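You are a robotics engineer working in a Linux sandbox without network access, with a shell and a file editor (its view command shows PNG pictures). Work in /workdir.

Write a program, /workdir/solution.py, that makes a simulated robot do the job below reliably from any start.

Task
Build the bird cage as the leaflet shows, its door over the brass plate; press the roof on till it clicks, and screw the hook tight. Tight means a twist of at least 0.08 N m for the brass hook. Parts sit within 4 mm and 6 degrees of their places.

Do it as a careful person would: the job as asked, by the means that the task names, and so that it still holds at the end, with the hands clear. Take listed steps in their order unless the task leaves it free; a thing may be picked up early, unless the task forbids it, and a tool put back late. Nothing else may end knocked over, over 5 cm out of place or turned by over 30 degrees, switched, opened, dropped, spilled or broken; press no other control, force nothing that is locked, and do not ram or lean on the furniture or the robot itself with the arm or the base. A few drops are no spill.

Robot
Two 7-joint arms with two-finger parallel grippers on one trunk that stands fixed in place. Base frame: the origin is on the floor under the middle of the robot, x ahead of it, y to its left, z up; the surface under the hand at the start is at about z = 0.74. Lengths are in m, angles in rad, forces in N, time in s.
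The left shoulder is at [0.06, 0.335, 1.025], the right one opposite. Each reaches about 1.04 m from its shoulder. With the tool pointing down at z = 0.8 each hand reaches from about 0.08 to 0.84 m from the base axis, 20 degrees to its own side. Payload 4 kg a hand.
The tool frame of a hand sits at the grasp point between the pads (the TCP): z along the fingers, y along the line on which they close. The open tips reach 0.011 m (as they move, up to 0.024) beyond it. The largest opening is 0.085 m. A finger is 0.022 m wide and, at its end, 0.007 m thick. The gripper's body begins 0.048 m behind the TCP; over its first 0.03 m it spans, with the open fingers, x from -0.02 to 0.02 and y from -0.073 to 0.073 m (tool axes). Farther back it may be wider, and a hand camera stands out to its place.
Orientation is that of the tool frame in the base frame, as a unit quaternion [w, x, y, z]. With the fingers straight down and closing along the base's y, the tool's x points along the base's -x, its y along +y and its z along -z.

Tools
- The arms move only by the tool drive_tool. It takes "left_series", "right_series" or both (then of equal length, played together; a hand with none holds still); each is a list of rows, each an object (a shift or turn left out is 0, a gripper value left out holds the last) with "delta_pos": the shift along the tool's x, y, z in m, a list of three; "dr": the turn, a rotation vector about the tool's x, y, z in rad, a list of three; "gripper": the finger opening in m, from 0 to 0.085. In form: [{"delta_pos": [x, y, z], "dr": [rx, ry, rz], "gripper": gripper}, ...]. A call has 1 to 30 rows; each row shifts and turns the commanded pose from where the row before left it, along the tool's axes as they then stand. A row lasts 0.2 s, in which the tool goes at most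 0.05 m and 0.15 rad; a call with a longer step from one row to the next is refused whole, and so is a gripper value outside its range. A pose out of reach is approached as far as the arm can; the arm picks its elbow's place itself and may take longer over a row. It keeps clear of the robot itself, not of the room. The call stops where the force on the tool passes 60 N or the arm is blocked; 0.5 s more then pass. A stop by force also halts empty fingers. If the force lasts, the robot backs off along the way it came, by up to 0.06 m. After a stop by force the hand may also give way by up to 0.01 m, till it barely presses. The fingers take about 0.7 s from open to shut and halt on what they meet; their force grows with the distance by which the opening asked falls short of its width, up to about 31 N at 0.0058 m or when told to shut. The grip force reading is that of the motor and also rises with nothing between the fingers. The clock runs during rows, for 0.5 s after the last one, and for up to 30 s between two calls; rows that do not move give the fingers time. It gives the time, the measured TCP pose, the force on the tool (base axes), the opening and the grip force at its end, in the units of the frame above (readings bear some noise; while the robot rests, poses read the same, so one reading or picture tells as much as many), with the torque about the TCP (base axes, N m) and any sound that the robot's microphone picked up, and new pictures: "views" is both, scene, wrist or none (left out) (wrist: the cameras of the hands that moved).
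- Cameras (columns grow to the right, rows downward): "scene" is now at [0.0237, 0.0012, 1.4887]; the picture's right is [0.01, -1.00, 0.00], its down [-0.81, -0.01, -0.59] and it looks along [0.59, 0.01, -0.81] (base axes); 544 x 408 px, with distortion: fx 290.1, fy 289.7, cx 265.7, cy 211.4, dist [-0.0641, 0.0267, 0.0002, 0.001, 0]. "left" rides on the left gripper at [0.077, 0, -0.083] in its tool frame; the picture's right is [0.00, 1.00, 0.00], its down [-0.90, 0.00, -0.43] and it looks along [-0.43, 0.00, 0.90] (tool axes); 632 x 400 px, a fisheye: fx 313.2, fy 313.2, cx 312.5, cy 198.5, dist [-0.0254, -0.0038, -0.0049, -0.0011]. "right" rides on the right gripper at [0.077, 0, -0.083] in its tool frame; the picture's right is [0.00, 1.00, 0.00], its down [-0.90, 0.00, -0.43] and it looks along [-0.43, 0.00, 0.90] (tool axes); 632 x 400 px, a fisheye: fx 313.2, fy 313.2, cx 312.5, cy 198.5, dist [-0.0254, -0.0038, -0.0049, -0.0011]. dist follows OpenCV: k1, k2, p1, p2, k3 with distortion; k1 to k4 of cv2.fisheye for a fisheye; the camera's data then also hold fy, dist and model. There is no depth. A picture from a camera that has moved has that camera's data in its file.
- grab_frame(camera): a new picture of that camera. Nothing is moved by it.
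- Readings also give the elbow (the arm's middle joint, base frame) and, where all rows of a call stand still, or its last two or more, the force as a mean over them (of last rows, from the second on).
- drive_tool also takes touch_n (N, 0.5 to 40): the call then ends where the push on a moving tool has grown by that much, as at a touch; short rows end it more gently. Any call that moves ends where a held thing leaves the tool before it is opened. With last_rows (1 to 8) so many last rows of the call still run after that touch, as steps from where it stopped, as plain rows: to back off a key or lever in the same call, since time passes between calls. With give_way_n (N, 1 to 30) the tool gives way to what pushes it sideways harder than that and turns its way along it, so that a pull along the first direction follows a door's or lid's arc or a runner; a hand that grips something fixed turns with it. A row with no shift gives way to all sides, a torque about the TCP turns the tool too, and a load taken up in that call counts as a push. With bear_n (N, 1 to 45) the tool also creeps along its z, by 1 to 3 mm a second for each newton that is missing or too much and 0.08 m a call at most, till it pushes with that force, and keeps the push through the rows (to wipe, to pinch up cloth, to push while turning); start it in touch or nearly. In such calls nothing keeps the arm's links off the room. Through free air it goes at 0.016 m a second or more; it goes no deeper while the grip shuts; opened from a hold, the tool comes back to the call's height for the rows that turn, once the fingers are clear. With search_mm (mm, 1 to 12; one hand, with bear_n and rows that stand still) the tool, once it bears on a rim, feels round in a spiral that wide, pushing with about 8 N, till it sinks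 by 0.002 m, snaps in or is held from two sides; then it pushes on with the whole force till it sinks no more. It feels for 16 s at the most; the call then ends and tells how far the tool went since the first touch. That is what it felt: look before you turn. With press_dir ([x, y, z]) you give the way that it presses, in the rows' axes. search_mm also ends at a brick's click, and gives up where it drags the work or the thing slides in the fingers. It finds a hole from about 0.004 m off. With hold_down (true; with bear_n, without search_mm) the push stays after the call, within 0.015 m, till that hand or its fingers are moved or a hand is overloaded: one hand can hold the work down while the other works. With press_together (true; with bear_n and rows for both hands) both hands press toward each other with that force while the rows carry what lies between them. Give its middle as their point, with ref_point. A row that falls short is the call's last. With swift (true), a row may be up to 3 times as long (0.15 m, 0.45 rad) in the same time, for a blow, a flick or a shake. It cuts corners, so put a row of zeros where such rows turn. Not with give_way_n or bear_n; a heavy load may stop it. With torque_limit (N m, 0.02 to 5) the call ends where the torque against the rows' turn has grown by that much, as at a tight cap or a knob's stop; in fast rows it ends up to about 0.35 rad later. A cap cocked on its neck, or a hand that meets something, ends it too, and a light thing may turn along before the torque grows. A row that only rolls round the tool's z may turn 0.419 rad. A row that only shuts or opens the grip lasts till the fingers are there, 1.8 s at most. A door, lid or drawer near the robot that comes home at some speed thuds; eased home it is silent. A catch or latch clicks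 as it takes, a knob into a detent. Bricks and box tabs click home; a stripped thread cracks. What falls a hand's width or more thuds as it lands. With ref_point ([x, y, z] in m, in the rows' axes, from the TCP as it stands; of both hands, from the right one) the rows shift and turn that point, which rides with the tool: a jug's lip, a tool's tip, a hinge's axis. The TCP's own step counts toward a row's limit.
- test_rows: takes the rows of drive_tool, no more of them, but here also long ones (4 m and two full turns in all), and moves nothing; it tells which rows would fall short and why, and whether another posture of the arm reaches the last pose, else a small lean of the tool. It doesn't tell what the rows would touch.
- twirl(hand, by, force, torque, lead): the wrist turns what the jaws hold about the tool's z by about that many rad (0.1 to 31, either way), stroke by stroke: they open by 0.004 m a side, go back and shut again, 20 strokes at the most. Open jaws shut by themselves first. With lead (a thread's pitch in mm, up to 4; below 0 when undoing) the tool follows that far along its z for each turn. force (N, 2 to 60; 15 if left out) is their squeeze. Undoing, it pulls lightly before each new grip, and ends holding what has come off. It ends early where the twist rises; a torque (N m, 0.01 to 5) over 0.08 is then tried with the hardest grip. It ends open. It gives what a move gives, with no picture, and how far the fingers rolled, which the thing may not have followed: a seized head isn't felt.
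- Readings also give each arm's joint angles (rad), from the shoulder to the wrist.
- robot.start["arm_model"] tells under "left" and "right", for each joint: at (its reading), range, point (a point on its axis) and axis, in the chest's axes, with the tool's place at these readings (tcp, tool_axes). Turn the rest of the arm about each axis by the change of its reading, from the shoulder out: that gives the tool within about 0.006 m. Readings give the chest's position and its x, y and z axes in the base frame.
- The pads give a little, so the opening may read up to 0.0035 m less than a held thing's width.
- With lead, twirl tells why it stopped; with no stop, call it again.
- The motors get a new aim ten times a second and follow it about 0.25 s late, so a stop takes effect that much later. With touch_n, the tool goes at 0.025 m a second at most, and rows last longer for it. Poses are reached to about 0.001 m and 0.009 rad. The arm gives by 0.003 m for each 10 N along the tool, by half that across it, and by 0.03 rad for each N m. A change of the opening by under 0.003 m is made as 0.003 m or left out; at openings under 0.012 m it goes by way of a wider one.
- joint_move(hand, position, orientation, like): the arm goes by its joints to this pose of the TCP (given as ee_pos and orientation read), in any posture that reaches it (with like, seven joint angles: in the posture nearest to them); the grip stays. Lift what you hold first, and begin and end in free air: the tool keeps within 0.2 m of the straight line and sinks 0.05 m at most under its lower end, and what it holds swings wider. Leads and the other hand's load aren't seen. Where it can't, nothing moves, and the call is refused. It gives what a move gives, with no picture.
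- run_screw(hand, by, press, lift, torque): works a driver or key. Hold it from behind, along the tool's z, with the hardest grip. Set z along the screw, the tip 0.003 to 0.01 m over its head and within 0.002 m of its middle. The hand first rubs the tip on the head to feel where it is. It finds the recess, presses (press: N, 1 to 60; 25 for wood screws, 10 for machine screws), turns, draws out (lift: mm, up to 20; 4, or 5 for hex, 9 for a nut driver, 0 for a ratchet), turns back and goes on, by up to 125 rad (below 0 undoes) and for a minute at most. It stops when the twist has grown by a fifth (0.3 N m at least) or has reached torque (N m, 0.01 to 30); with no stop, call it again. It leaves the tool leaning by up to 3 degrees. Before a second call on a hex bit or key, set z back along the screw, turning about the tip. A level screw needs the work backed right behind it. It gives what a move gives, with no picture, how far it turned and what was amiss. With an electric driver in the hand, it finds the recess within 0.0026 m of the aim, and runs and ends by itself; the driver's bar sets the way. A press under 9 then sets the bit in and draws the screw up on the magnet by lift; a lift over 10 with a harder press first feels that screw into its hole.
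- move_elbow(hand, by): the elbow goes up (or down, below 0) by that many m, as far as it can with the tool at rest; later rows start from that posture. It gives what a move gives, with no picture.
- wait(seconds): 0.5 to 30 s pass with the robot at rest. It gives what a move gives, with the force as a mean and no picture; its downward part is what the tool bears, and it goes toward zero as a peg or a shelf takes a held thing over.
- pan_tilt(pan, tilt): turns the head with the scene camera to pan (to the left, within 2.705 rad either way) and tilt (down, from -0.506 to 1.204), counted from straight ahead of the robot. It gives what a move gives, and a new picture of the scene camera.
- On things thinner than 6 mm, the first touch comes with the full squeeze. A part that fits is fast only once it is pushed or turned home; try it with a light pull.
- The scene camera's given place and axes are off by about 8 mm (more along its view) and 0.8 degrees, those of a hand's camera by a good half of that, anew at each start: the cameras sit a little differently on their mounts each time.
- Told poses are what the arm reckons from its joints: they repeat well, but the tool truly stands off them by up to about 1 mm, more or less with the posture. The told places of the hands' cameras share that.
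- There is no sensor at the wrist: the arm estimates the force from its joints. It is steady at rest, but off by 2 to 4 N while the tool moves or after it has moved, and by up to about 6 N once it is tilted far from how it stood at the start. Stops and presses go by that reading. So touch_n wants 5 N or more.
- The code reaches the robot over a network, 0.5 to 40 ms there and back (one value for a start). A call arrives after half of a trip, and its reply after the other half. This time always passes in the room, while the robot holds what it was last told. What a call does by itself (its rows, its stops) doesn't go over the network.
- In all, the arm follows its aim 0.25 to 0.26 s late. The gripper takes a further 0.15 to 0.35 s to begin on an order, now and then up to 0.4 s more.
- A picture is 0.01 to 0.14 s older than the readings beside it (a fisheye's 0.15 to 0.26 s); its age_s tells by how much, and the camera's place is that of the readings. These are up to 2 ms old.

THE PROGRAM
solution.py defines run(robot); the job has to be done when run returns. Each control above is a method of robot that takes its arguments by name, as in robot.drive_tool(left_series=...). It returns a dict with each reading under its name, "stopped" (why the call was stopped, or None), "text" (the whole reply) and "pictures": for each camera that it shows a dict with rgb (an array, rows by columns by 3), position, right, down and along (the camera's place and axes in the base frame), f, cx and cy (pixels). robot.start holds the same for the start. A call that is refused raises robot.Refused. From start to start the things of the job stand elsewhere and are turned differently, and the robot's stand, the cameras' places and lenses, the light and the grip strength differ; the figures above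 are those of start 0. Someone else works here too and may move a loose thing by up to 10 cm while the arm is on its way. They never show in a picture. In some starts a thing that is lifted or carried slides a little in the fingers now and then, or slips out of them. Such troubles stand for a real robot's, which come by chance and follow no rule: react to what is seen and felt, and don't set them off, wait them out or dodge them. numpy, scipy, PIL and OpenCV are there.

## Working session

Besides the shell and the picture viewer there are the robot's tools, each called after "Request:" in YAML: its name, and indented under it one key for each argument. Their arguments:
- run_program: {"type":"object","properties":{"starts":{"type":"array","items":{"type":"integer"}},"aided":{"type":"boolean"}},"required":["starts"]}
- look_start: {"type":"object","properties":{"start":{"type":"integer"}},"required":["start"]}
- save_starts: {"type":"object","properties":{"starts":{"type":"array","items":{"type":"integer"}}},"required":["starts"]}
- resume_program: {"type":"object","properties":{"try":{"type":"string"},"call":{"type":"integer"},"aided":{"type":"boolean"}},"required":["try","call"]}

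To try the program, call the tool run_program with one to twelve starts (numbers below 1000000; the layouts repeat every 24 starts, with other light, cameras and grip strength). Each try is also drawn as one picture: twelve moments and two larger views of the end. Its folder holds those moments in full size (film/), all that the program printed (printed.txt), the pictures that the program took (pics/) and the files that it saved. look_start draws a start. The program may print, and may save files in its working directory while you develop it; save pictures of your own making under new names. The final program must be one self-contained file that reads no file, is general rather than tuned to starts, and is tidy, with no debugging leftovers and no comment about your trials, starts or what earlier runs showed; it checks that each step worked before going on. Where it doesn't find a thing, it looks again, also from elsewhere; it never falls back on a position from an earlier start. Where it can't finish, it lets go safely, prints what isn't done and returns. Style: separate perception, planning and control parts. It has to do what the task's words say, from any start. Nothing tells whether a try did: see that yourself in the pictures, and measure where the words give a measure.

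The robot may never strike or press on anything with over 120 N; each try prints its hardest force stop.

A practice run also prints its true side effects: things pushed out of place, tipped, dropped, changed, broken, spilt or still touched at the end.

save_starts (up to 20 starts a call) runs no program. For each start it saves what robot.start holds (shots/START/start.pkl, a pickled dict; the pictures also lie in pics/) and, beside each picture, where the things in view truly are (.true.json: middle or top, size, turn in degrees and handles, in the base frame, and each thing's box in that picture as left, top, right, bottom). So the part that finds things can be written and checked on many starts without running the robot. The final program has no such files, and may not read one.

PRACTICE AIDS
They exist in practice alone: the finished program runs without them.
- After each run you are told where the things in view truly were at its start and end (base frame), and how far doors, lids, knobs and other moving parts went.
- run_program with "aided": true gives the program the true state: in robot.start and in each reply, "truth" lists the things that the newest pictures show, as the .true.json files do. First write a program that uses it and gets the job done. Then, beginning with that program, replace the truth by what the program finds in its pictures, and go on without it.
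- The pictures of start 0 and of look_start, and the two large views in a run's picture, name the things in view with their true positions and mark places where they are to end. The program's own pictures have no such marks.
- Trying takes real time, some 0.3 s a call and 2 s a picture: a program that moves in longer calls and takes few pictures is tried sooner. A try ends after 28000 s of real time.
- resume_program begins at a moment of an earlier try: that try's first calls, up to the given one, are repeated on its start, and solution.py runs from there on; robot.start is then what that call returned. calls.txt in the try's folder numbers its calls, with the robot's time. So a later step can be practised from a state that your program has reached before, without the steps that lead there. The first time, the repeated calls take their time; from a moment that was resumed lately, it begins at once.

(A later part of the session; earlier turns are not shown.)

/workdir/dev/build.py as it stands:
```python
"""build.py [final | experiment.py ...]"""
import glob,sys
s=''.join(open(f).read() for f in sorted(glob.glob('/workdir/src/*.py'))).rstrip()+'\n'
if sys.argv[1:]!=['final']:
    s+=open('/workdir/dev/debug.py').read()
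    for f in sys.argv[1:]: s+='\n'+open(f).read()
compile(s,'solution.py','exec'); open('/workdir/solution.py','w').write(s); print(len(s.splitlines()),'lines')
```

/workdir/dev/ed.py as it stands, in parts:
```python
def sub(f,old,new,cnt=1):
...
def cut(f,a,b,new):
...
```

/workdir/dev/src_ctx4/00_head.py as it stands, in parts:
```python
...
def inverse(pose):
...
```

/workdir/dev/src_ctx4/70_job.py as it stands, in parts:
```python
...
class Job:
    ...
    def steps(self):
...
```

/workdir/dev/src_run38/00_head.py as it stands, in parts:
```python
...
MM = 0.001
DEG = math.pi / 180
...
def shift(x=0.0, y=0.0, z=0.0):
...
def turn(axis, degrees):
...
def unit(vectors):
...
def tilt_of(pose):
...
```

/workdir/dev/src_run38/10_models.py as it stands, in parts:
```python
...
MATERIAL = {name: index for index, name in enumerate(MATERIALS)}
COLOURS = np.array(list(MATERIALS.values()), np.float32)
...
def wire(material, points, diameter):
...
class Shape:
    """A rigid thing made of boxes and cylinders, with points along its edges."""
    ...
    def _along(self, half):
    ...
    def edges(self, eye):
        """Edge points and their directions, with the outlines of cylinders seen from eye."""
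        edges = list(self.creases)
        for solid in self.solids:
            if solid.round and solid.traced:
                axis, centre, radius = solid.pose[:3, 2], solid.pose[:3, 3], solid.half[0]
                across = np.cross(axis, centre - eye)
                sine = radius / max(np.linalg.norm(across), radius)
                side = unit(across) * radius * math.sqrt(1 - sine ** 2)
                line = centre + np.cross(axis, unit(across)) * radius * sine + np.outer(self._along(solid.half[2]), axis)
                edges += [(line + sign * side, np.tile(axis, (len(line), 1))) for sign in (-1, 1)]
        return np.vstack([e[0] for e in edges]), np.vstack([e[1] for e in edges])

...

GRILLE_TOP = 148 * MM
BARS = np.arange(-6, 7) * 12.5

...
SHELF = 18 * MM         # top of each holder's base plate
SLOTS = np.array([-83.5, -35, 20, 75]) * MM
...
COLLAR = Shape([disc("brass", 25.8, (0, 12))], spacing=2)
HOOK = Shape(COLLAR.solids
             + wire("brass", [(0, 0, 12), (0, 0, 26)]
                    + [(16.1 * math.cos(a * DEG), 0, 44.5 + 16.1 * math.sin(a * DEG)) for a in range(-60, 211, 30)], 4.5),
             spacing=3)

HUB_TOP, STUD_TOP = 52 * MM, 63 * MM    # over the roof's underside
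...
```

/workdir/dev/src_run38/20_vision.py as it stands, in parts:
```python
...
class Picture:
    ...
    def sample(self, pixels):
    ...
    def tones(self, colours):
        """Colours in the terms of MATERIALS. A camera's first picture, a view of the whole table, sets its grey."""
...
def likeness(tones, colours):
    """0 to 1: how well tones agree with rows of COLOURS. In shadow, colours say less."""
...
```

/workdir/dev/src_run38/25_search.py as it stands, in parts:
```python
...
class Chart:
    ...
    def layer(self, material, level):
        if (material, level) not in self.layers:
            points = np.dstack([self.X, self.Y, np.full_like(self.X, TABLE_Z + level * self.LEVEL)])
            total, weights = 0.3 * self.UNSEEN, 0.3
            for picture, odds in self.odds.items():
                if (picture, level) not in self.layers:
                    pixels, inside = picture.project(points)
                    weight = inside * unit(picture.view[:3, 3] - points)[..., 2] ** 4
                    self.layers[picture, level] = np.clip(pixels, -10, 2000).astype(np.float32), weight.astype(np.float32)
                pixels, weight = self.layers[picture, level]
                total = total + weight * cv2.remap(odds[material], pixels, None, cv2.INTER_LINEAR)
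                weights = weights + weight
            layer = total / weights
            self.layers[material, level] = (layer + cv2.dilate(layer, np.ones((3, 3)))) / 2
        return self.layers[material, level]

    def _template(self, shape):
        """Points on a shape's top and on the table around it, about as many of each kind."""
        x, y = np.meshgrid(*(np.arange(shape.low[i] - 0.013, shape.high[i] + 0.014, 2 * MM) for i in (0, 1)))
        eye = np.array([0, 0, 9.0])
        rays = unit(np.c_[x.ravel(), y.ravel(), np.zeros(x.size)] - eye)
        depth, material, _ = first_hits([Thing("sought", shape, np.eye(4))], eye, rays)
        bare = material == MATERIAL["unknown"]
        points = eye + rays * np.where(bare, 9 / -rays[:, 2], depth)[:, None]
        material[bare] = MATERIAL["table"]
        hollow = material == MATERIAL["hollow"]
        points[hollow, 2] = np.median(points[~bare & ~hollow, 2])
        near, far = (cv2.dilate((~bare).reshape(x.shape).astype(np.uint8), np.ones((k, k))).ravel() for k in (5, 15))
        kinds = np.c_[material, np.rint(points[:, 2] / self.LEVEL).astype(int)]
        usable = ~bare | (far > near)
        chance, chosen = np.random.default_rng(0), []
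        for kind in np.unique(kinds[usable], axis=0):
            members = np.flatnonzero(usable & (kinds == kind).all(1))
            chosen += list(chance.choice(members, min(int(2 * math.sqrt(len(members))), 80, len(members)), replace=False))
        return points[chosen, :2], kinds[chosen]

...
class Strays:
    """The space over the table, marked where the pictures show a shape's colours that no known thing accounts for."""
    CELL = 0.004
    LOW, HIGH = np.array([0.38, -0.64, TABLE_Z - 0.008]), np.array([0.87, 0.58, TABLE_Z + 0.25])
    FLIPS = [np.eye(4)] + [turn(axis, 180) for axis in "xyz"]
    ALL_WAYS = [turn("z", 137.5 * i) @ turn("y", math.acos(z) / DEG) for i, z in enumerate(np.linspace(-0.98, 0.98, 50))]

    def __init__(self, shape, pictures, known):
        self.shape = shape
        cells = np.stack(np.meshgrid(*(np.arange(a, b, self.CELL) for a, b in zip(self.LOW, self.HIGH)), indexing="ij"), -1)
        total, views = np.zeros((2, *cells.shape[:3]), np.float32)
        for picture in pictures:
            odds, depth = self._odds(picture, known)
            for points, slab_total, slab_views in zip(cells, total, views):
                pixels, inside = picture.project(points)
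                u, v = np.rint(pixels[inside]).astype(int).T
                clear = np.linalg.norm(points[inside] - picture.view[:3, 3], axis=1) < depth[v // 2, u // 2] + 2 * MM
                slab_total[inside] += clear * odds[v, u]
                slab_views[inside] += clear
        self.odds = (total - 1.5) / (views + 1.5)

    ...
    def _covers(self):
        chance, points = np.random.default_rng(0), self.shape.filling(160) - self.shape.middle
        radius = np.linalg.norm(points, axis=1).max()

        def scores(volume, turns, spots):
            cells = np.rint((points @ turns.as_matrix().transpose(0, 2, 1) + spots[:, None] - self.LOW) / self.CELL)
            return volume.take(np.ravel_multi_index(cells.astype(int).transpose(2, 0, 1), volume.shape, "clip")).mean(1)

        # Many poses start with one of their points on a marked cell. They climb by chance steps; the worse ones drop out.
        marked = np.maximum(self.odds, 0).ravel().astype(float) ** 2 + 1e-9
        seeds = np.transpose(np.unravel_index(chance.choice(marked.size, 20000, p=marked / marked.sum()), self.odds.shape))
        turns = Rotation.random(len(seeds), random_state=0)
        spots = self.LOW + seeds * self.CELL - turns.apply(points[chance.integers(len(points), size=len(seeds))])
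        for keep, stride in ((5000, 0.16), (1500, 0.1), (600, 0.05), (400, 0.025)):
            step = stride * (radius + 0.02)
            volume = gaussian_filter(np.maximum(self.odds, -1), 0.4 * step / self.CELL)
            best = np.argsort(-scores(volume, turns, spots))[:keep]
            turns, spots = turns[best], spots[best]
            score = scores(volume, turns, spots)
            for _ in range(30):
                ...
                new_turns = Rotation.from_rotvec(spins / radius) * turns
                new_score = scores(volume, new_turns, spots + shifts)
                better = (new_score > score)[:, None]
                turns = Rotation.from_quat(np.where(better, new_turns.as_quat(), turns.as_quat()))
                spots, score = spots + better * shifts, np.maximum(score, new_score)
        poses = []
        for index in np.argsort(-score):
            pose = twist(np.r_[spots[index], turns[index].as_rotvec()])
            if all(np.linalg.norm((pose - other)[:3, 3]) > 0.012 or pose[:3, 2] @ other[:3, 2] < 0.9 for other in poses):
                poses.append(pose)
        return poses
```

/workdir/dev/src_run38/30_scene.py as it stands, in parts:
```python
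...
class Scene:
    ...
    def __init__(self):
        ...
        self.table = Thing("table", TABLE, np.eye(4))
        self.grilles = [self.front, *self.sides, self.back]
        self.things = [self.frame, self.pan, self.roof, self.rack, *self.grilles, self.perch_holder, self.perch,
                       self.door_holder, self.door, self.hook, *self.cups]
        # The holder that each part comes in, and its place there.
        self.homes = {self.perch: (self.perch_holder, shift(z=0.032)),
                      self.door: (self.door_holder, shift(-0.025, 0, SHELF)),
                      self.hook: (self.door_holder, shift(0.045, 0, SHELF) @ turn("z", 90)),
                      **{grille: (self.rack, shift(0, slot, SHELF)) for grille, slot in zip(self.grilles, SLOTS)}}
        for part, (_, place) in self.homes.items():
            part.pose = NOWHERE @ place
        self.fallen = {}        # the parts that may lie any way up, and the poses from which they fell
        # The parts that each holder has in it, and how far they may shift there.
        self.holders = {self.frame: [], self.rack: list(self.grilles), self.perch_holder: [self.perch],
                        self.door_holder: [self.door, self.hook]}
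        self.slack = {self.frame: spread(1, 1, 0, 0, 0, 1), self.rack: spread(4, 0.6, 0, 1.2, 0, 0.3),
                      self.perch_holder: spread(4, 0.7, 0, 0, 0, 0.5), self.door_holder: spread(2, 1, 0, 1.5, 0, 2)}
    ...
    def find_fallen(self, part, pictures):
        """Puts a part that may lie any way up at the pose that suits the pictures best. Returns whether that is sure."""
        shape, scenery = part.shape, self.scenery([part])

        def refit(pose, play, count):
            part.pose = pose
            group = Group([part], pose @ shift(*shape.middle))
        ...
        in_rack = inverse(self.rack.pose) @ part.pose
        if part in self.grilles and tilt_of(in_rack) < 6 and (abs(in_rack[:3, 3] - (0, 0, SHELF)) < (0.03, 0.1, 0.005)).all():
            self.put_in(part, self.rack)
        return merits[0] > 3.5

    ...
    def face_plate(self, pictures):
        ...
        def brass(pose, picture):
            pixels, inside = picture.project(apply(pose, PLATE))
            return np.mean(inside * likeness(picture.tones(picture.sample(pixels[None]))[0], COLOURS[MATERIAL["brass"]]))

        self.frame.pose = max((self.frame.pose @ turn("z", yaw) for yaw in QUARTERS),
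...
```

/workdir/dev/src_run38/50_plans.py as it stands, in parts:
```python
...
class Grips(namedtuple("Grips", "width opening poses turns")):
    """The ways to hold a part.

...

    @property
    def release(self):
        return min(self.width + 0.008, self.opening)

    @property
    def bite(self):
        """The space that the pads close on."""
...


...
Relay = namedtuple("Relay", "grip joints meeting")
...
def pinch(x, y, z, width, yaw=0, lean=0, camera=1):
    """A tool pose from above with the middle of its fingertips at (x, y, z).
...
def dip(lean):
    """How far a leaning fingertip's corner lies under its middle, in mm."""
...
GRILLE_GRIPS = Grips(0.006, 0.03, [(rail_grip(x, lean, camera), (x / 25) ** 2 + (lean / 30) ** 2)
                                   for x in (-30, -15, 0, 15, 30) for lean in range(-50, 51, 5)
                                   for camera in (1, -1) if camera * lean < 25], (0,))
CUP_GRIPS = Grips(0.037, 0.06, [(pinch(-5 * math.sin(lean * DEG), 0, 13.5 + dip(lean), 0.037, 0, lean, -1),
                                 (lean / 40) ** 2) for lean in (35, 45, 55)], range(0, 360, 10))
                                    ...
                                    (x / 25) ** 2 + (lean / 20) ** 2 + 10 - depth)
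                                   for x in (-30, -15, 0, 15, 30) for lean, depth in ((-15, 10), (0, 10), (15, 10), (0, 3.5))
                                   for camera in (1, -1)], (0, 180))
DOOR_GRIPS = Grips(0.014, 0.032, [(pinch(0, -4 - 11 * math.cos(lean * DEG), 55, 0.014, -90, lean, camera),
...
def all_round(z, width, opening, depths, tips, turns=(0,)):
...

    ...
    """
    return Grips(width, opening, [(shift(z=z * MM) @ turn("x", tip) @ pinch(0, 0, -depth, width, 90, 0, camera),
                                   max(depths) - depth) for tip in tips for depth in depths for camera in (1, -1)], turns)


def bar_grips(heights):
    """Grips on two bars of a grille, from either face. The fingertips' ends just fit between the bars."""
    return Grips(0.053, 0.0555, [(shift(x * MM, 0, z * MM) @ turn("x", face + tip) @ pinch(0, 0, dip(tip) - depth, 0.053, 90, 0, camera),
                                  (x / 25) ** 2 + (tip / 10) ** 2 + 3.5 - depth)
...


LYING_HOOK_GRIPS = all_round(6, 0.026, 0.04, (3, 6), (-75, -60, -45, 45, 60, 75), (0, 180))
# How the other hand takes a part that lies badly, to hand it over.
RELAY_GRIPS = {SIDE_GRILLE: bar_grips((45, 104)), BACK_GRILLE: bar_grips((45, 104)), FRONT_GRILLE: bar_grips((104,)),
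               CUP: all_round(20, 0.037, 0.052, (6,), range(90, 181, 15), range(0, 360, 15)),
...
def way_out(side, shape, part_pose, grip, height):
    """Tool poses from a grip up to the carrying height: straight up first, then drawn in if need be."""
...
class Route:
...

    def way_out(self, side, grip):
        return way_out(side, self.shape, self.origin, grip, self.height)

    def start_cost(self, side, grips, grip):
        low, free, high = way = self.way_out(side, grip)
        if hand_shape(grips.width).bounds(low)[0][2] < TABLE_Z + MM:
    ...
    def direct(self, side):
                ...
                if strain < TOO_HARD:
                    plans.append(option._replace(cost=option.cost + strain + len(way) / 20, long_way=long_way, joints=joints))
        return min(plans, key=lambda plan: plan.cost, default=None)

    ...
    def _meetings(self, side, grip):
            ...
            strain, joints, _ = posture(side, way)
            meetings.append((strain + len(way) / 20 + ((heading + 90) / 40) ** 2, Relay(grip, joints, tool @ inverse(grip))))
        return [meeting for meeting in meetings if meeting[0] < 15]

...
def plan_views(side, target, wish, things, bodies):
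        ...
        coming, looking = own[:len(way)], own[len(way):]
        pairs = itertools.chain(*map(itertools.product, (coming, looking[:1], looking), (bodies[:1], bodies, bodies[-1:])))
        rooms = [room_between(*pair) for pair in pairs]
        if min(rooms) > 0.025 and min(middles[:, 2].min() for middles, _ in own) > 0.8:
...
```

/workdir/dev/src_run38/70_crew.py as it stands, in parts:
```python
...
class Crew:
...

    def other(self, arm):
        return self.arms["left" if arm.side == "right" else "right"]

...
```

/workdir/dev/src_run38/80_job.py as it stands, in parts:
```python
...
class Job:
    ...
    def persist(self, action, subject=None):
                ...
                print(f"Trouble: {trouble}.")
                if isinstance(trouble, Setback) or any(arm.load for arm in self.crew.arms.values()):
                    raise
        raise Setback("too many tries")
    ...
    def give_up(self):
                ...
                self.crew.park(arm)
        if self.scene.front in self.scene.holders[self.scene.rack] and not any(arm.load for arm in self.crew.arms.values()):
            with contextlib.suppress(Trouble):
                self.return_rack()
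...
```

```bash
cd /workdir && cat dev/ed.py && cat > /tmp/tidy.py <<'E'
exec(open('dev/ed.py').read())
sub(M,'''                line = centre + np.cross(axis, unit(across)) * radius * sine + np.outer(self._along(solid.half[2]), axis)
''','''                middle = centre + np.cross(axis, unit(across)) * radius * sine
                line = middle + np.outer(self._along(solid.half[2]), axis)
''')
sub(M,'''HOOK = Shape(COLLAR.solids
             + wire("brass", [(0, 0, 12), (0, 0, 26)]
                    + [(16.1 * math.cos(a * DEG), 0, 44.5 + 16.1 * math.sin(a * DEG)) for a in range(-60, 211, 30)], 4.5),
             spacing=3)
''','''HOOK_BOW = [(16.1 * math.cos(a * DEG), 0, 44.5 + 16.1 * math.sin(a * DEG)) for a in range(-60, 211, 30)]
HOOK = Shape(COLLAR.solids + wire("brass", [(0, 0, 12), (0, 0, 26), *HOOK_BOW], 4.5), spacing=3)
''')
sub(M,'GRILLE_TOP = 148 * MM\n','')
sub(Q,'''                    self.layers[picture, level] = np.clip(pixels, -10, 2000).astype(np.float32), weight.astype(np.float32)
''','''                    self.layers[picture, level] = np.float32(np.clip(pixels, -10, 2000)), np.float32(weight)
''')
sub(Q,'''            chosen += list(chance.choice(members, min(int(2 * math.sqrt(len(members))), 80, len(members)), replace=False))
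''','''            count = min(int(2 * math.sqrt(len(members))), 80, len(members))
            chosen += list(chance.choice(members, count, replace=False))
''')
sub(Q,'''    ALL_WAYS = [turn("z", 137.5 * i) @ turn("y", math.acos(z) / DEG) for i, z in enumerate(np.linspace(-0.98, 0.98, 50))]
''','''    ALL_WAYS = [turn("z", 137.5 * i) @ turn("y", math.acos(z) / DEG)
                for i, z in enumerate(np.linspace(-0.98, 0.98, 50))]
''')
sub(Q,'''        cells = np.stack(np.meshgrid(*(np.arange(a, b, self.CELL) for a, b in zip(self.LOW, self.HIGH)), indexing="ij"), -1)
''','''        ticks = [np.arange(low, high, self.CELL) for low, high in zip(self.LOW, self.HIGH)]
        cells = np.stack(np.meshgrid(*ticks, indexing="ij"), -1)
''')
sub(Q,'''        # Many poses start with one of their points on a marked cell. They climb by chance steps; the worse ones drop out.
''','''        # Many poses start with one of their points on a marked cell and climb by chance steps. The worse ones drop out.
''')
sub(Q,'''        seeds = np.transpose(np.unravel_index(chance.choice(marked.size, 20000, p=marked / marked.sum()), self.odds.shape))
''','''        drawn = chance.choice(marked.size, 20000, p=marked / marked.sum())
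        seeds = np.transpose(np.unravel_index(drawn, self.odds.shape))
''')
sub(Q,'''            if all(np.linalg.norm((pose - other)[:3, 3]) > 0.012 or pose[:3, 2] @ other[:3, 2] < 0.9 for other in poses):
''','''            if all(np.linalg.norm((pose - kept)[:3, 3]) > 0.012 or pose[:3, 2] @ kept[:3, 2] < 0.9 for kept in poses):
''')
sub(S,'''        """Puts a part that may lie any way up at the pose that suits the pictures best. Returns whether that is sure."""''',
 '''        """Puts a part that may lie any way up at the pose that suits the pictures best. Returns whether it is sure."""''')
sub(S,'''        if part in self.grilles and tilt_of(in_rack) < 6 and (abs(in_rack[:3, 3] - (0, 0, SHELF)) < (0.03, 0.1, 0.005)).all():
''','''        on_shelf = (abs(in_rack[:3, 3] - (0, 0, SHELF)) < (0.03, 0.1, 0.005)).all()
        if part in self.grilles and on_shelf and tilt_of(in_rack) < 6:
''')
sub(S,'''            return np.mean(inside * likeness(picture.tones(picture.sample(pixels[None]))[0], COLOURS[MATERIAL["brass"]]))
''','''            tones = picture.tones(picture.sample(pixels[None]))[0]
            return np.mean(inside * likeness(tones, COLOURS[MATERIAL["brass"]]))
''')
sub(S,'''**{grille: (self.rack, shift(0, slot, SHELF)) for grille, slot in zip(self.grilles, SLOTS)}}''',
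 '''**{part: (self.rack, shift(0, slot, SHELF)) for part, slot in zip(self.grilles, SLOTS)}}''')
sub(P,'''                                   for x in (-30, -15, 0, 15, 30) for lean, depth in ((-15, 10), (0, 10), (15, 10), (0, 3.5))
''','''                                   for x in (-30, -15, 0, 15, 30)
                                   for lean, depth in ((-15, 10), (0, 10), (15, 10), (0, 3.5))
''')
sub(P,'''    return Grips(width, opening, [(shift(z=z * MM) @ turn("x", tip) @ pinch(0, 0, -depth, width, 90, 0, camera),
                                   max(depths) - depth) for tip in tips for depth in depths for camera in (1, -1)], turns)
''','''    poses = [(shift(z=z * MM) @ turn("x", tip) @ pinch(0, 0, -depth, width, 90, 0, camera), max(depths) - depth)
             for tip, depth, camera in itertools.product(tips, depths, (1, -1))]
    return Grips(width, opening, poses, turns)
''')
cut(P,'''    return Grips(0.053, 0.0555, [(shift(x''','''

LYING_HOOK_GRIPS''','''    width, poses = 0.053, []
    for x, z, face, tip, depth, camera in itertools.product((-25, 0, 25), heights, (-90, 90), range(-30, 31, 15),
                                                            (2, 3.5), (1, -1)):
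        pose = shift(x * MM, 0, z * MM) @ turn("x", face + tip) @ pinch(0, 0, dip(tip) - depth, width, 90, 0, camera)
        poses.append((pose, (x / 25) ** 2 + (tip / 10) ** 2 + 3.5 - depth))
    return Grips(width, 0.0555, poses, (0,))
''')
sub(P,'''                    plans.append(option._replace(cost=option.cost + strain + len(way) / 20, long_way=long_way, joints=joints))
''','''                    cost = option.cost + strain + len(way) / 20
                    plans.append(option._replace(cost=cost, long_way=long_way, joints=joints))
''')
sub(P,'''            meetings.append((strain + len(way) / 20 + ((heading + 90) / 40) ** 2, Relay(grip, joints, tool @ inverse(grip))))
''','''            cost = strain + len(way) / 20 + ((heading + 90) / 40) ** 2
            meetings.append((cost, Relay(grip, joints, tool @ inverse(grip))))
''')
sub(P,'''        pairs = itertools.chain(*map(itertools.product, (coming, looking[:1], looking), (bodies[:1], bodies, bodies[-1:])))
''','''        pairs = [*itertools.product(coming, bodies[:1]), *itertools.product(looking[:1], bodies),
                 *itertools.product(looking, bodies[-1:])]
''')
s=open(P).read()
s=s.replace('''    def way_out(self, side, grip):
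        return way_out''','''    def trail(self, side, grip):
        return way_out''').replace('self.way_out(','self.trail(')
open(P,'w').write(s)
sub(J,'''        if self.scene.front in self.scene.holders[self.scene.rack] and not any(arm.load for arm in self.crew.arms.values()):
''','''        if self.scene.front in self.scene.holders[self.scene.rack] and not self.crew.loaded:
''')
sub(J,'''any(arm.load for arm in self.crew.arms.values()):
                    raise''','''self.crew.loaded:
                    raise''')
sub(C,'''    def other(self, arm):
''','''    @property
    def loaded(self):
        return any(arm.load for arm in self.arms.values())

    def other(self, arm):
''')
E
python3 /tmp/tidy.py && python3 dev/build.py final && awk 'length>120{print FILENAME":"FNR": "length}' src/*.py; sed -n 84,100p src/50_plans.py; grep -n "way_out" dev/*.py | head
```

```text
def sub(f,old,new,cnt=1):
    f='/workdir/'+f; s=open(f).read(); assert old in s,(f,old); open(f,'w').write(s.replace(old,new) if cnt==0 else s.replace(old,new,cnt))
def cut(f,a,b,new):
    f='/workdir/'+f; s=open(f).read(); i=s.index(a); j=s.index(b,i) if b else len(s); open(f,'w').write(s[:i]+new+s[j:])
M,V,S,R,P,A,J=['src/%s.py'%n for n in('10_models','20_vision','30_scene','40_reach','50_plans','60_arm','70_job')]
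C,H,J,Q='src/70_crew.py','src/75_handling.py','src/80_job.py','src/25_search.py'
2421 lines
             for tip, depth, camera in itertools.product(tips, depths, (1, -1))]
    return Grips(width, opening, poses, turns)


def bar_grips(heights):
    """Grips on two bars of a grille, from either face. The fingertips' ends just fit between the bars."""
    width, poses = 0.053, []
    for x, z, face, tip, depth, camera in itertools.product((-25, 0, 25), heights, (-90, 90), range(-30, 31, 15),
                                                            (2, 3.5), (1, -1)):
        pose = shift(x * MM, 0, z * MM) @ turn("x", face + tip) @ pinch(0, 0, dip(tip) - depth, width, 90, 0, camera)
        poses.append((pose, (x / 25) ** 2 + (tip / 10) ** 2 + 3.5 - depth))
    return Grips(width, 0.0555, poses, (0,))


LYING_HOOK_GRIPS = all_round(6, 0.026, 0.04, (3, 6), (-75, -60, -45, 45, 60, 75), (0, 180))
# How the other hand takes a part that lies badly, to hand it over.
RELAY_GRIPS = {SIDE_GRILLE: bar_grips((45, 104)), BACK_GRILLE: bar_grips((45, 104)), FRONT_GRILLE: bar_grips((104,)),
dev/e14.py:18:        low, free, high = way_out(arm.side, part.pose, H.plan.grip, H.height); way = line_path(low, free, 0.01) + line_path(free, high, 0.025)
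dev/p2.py:17:    high=way_out(side,step.part.pose@plan.start_turn,grip,h)[2]; way=line_path(high,at_height(goal,h)@grip,0.03,6,plan.long_way)
dev/sol_28.py:1097:def way_out(side, part_pose, grip, height):
dev/sol_28.py:1126:            starts = [(stop_cost(side, clutter, way_out(side, origin @ turn("z", yaw), grip, height),
dev/sol_28.py:1132:        low, free, high = way_out(side, origin @ option.start_turn, option.grip, height)
dev/sol_28.py:1631:        low, free, high = way_out(self.arm.side, self.part.pose, self.plan.grip, self.height)
dev/t1.py:13:    low,free,high=way=R.way_out(side,grip); hand=hand_shape(grips.opening)
```

```bash
cd /workdir; python3 dev/build.py; cd dev; OMP_NUM_THREADS=1 timeout 500 python3 t7.py 37s48,37s49 2>&1 | tail -30
```

```text
 dev/debug.py
2512 lines
37s48 floor pa 3.4 | first si 7.9 | second s - | back gri 8.3 | first se 9.0 | second s 8.6 | perch 0.8 | front gr 3.1 | sliding  3.4 | roof 1.5 | hook 8.4
37s49 floor pa 3.4 | floor pa 3.4 | first si 7.1 | second s - | back gri 6.1 | first se 9.2 | second s 7.6 | perch 0.8 | front gr 5.5 | sliding  2.7 | roof 1.5 | hook 8.2
```

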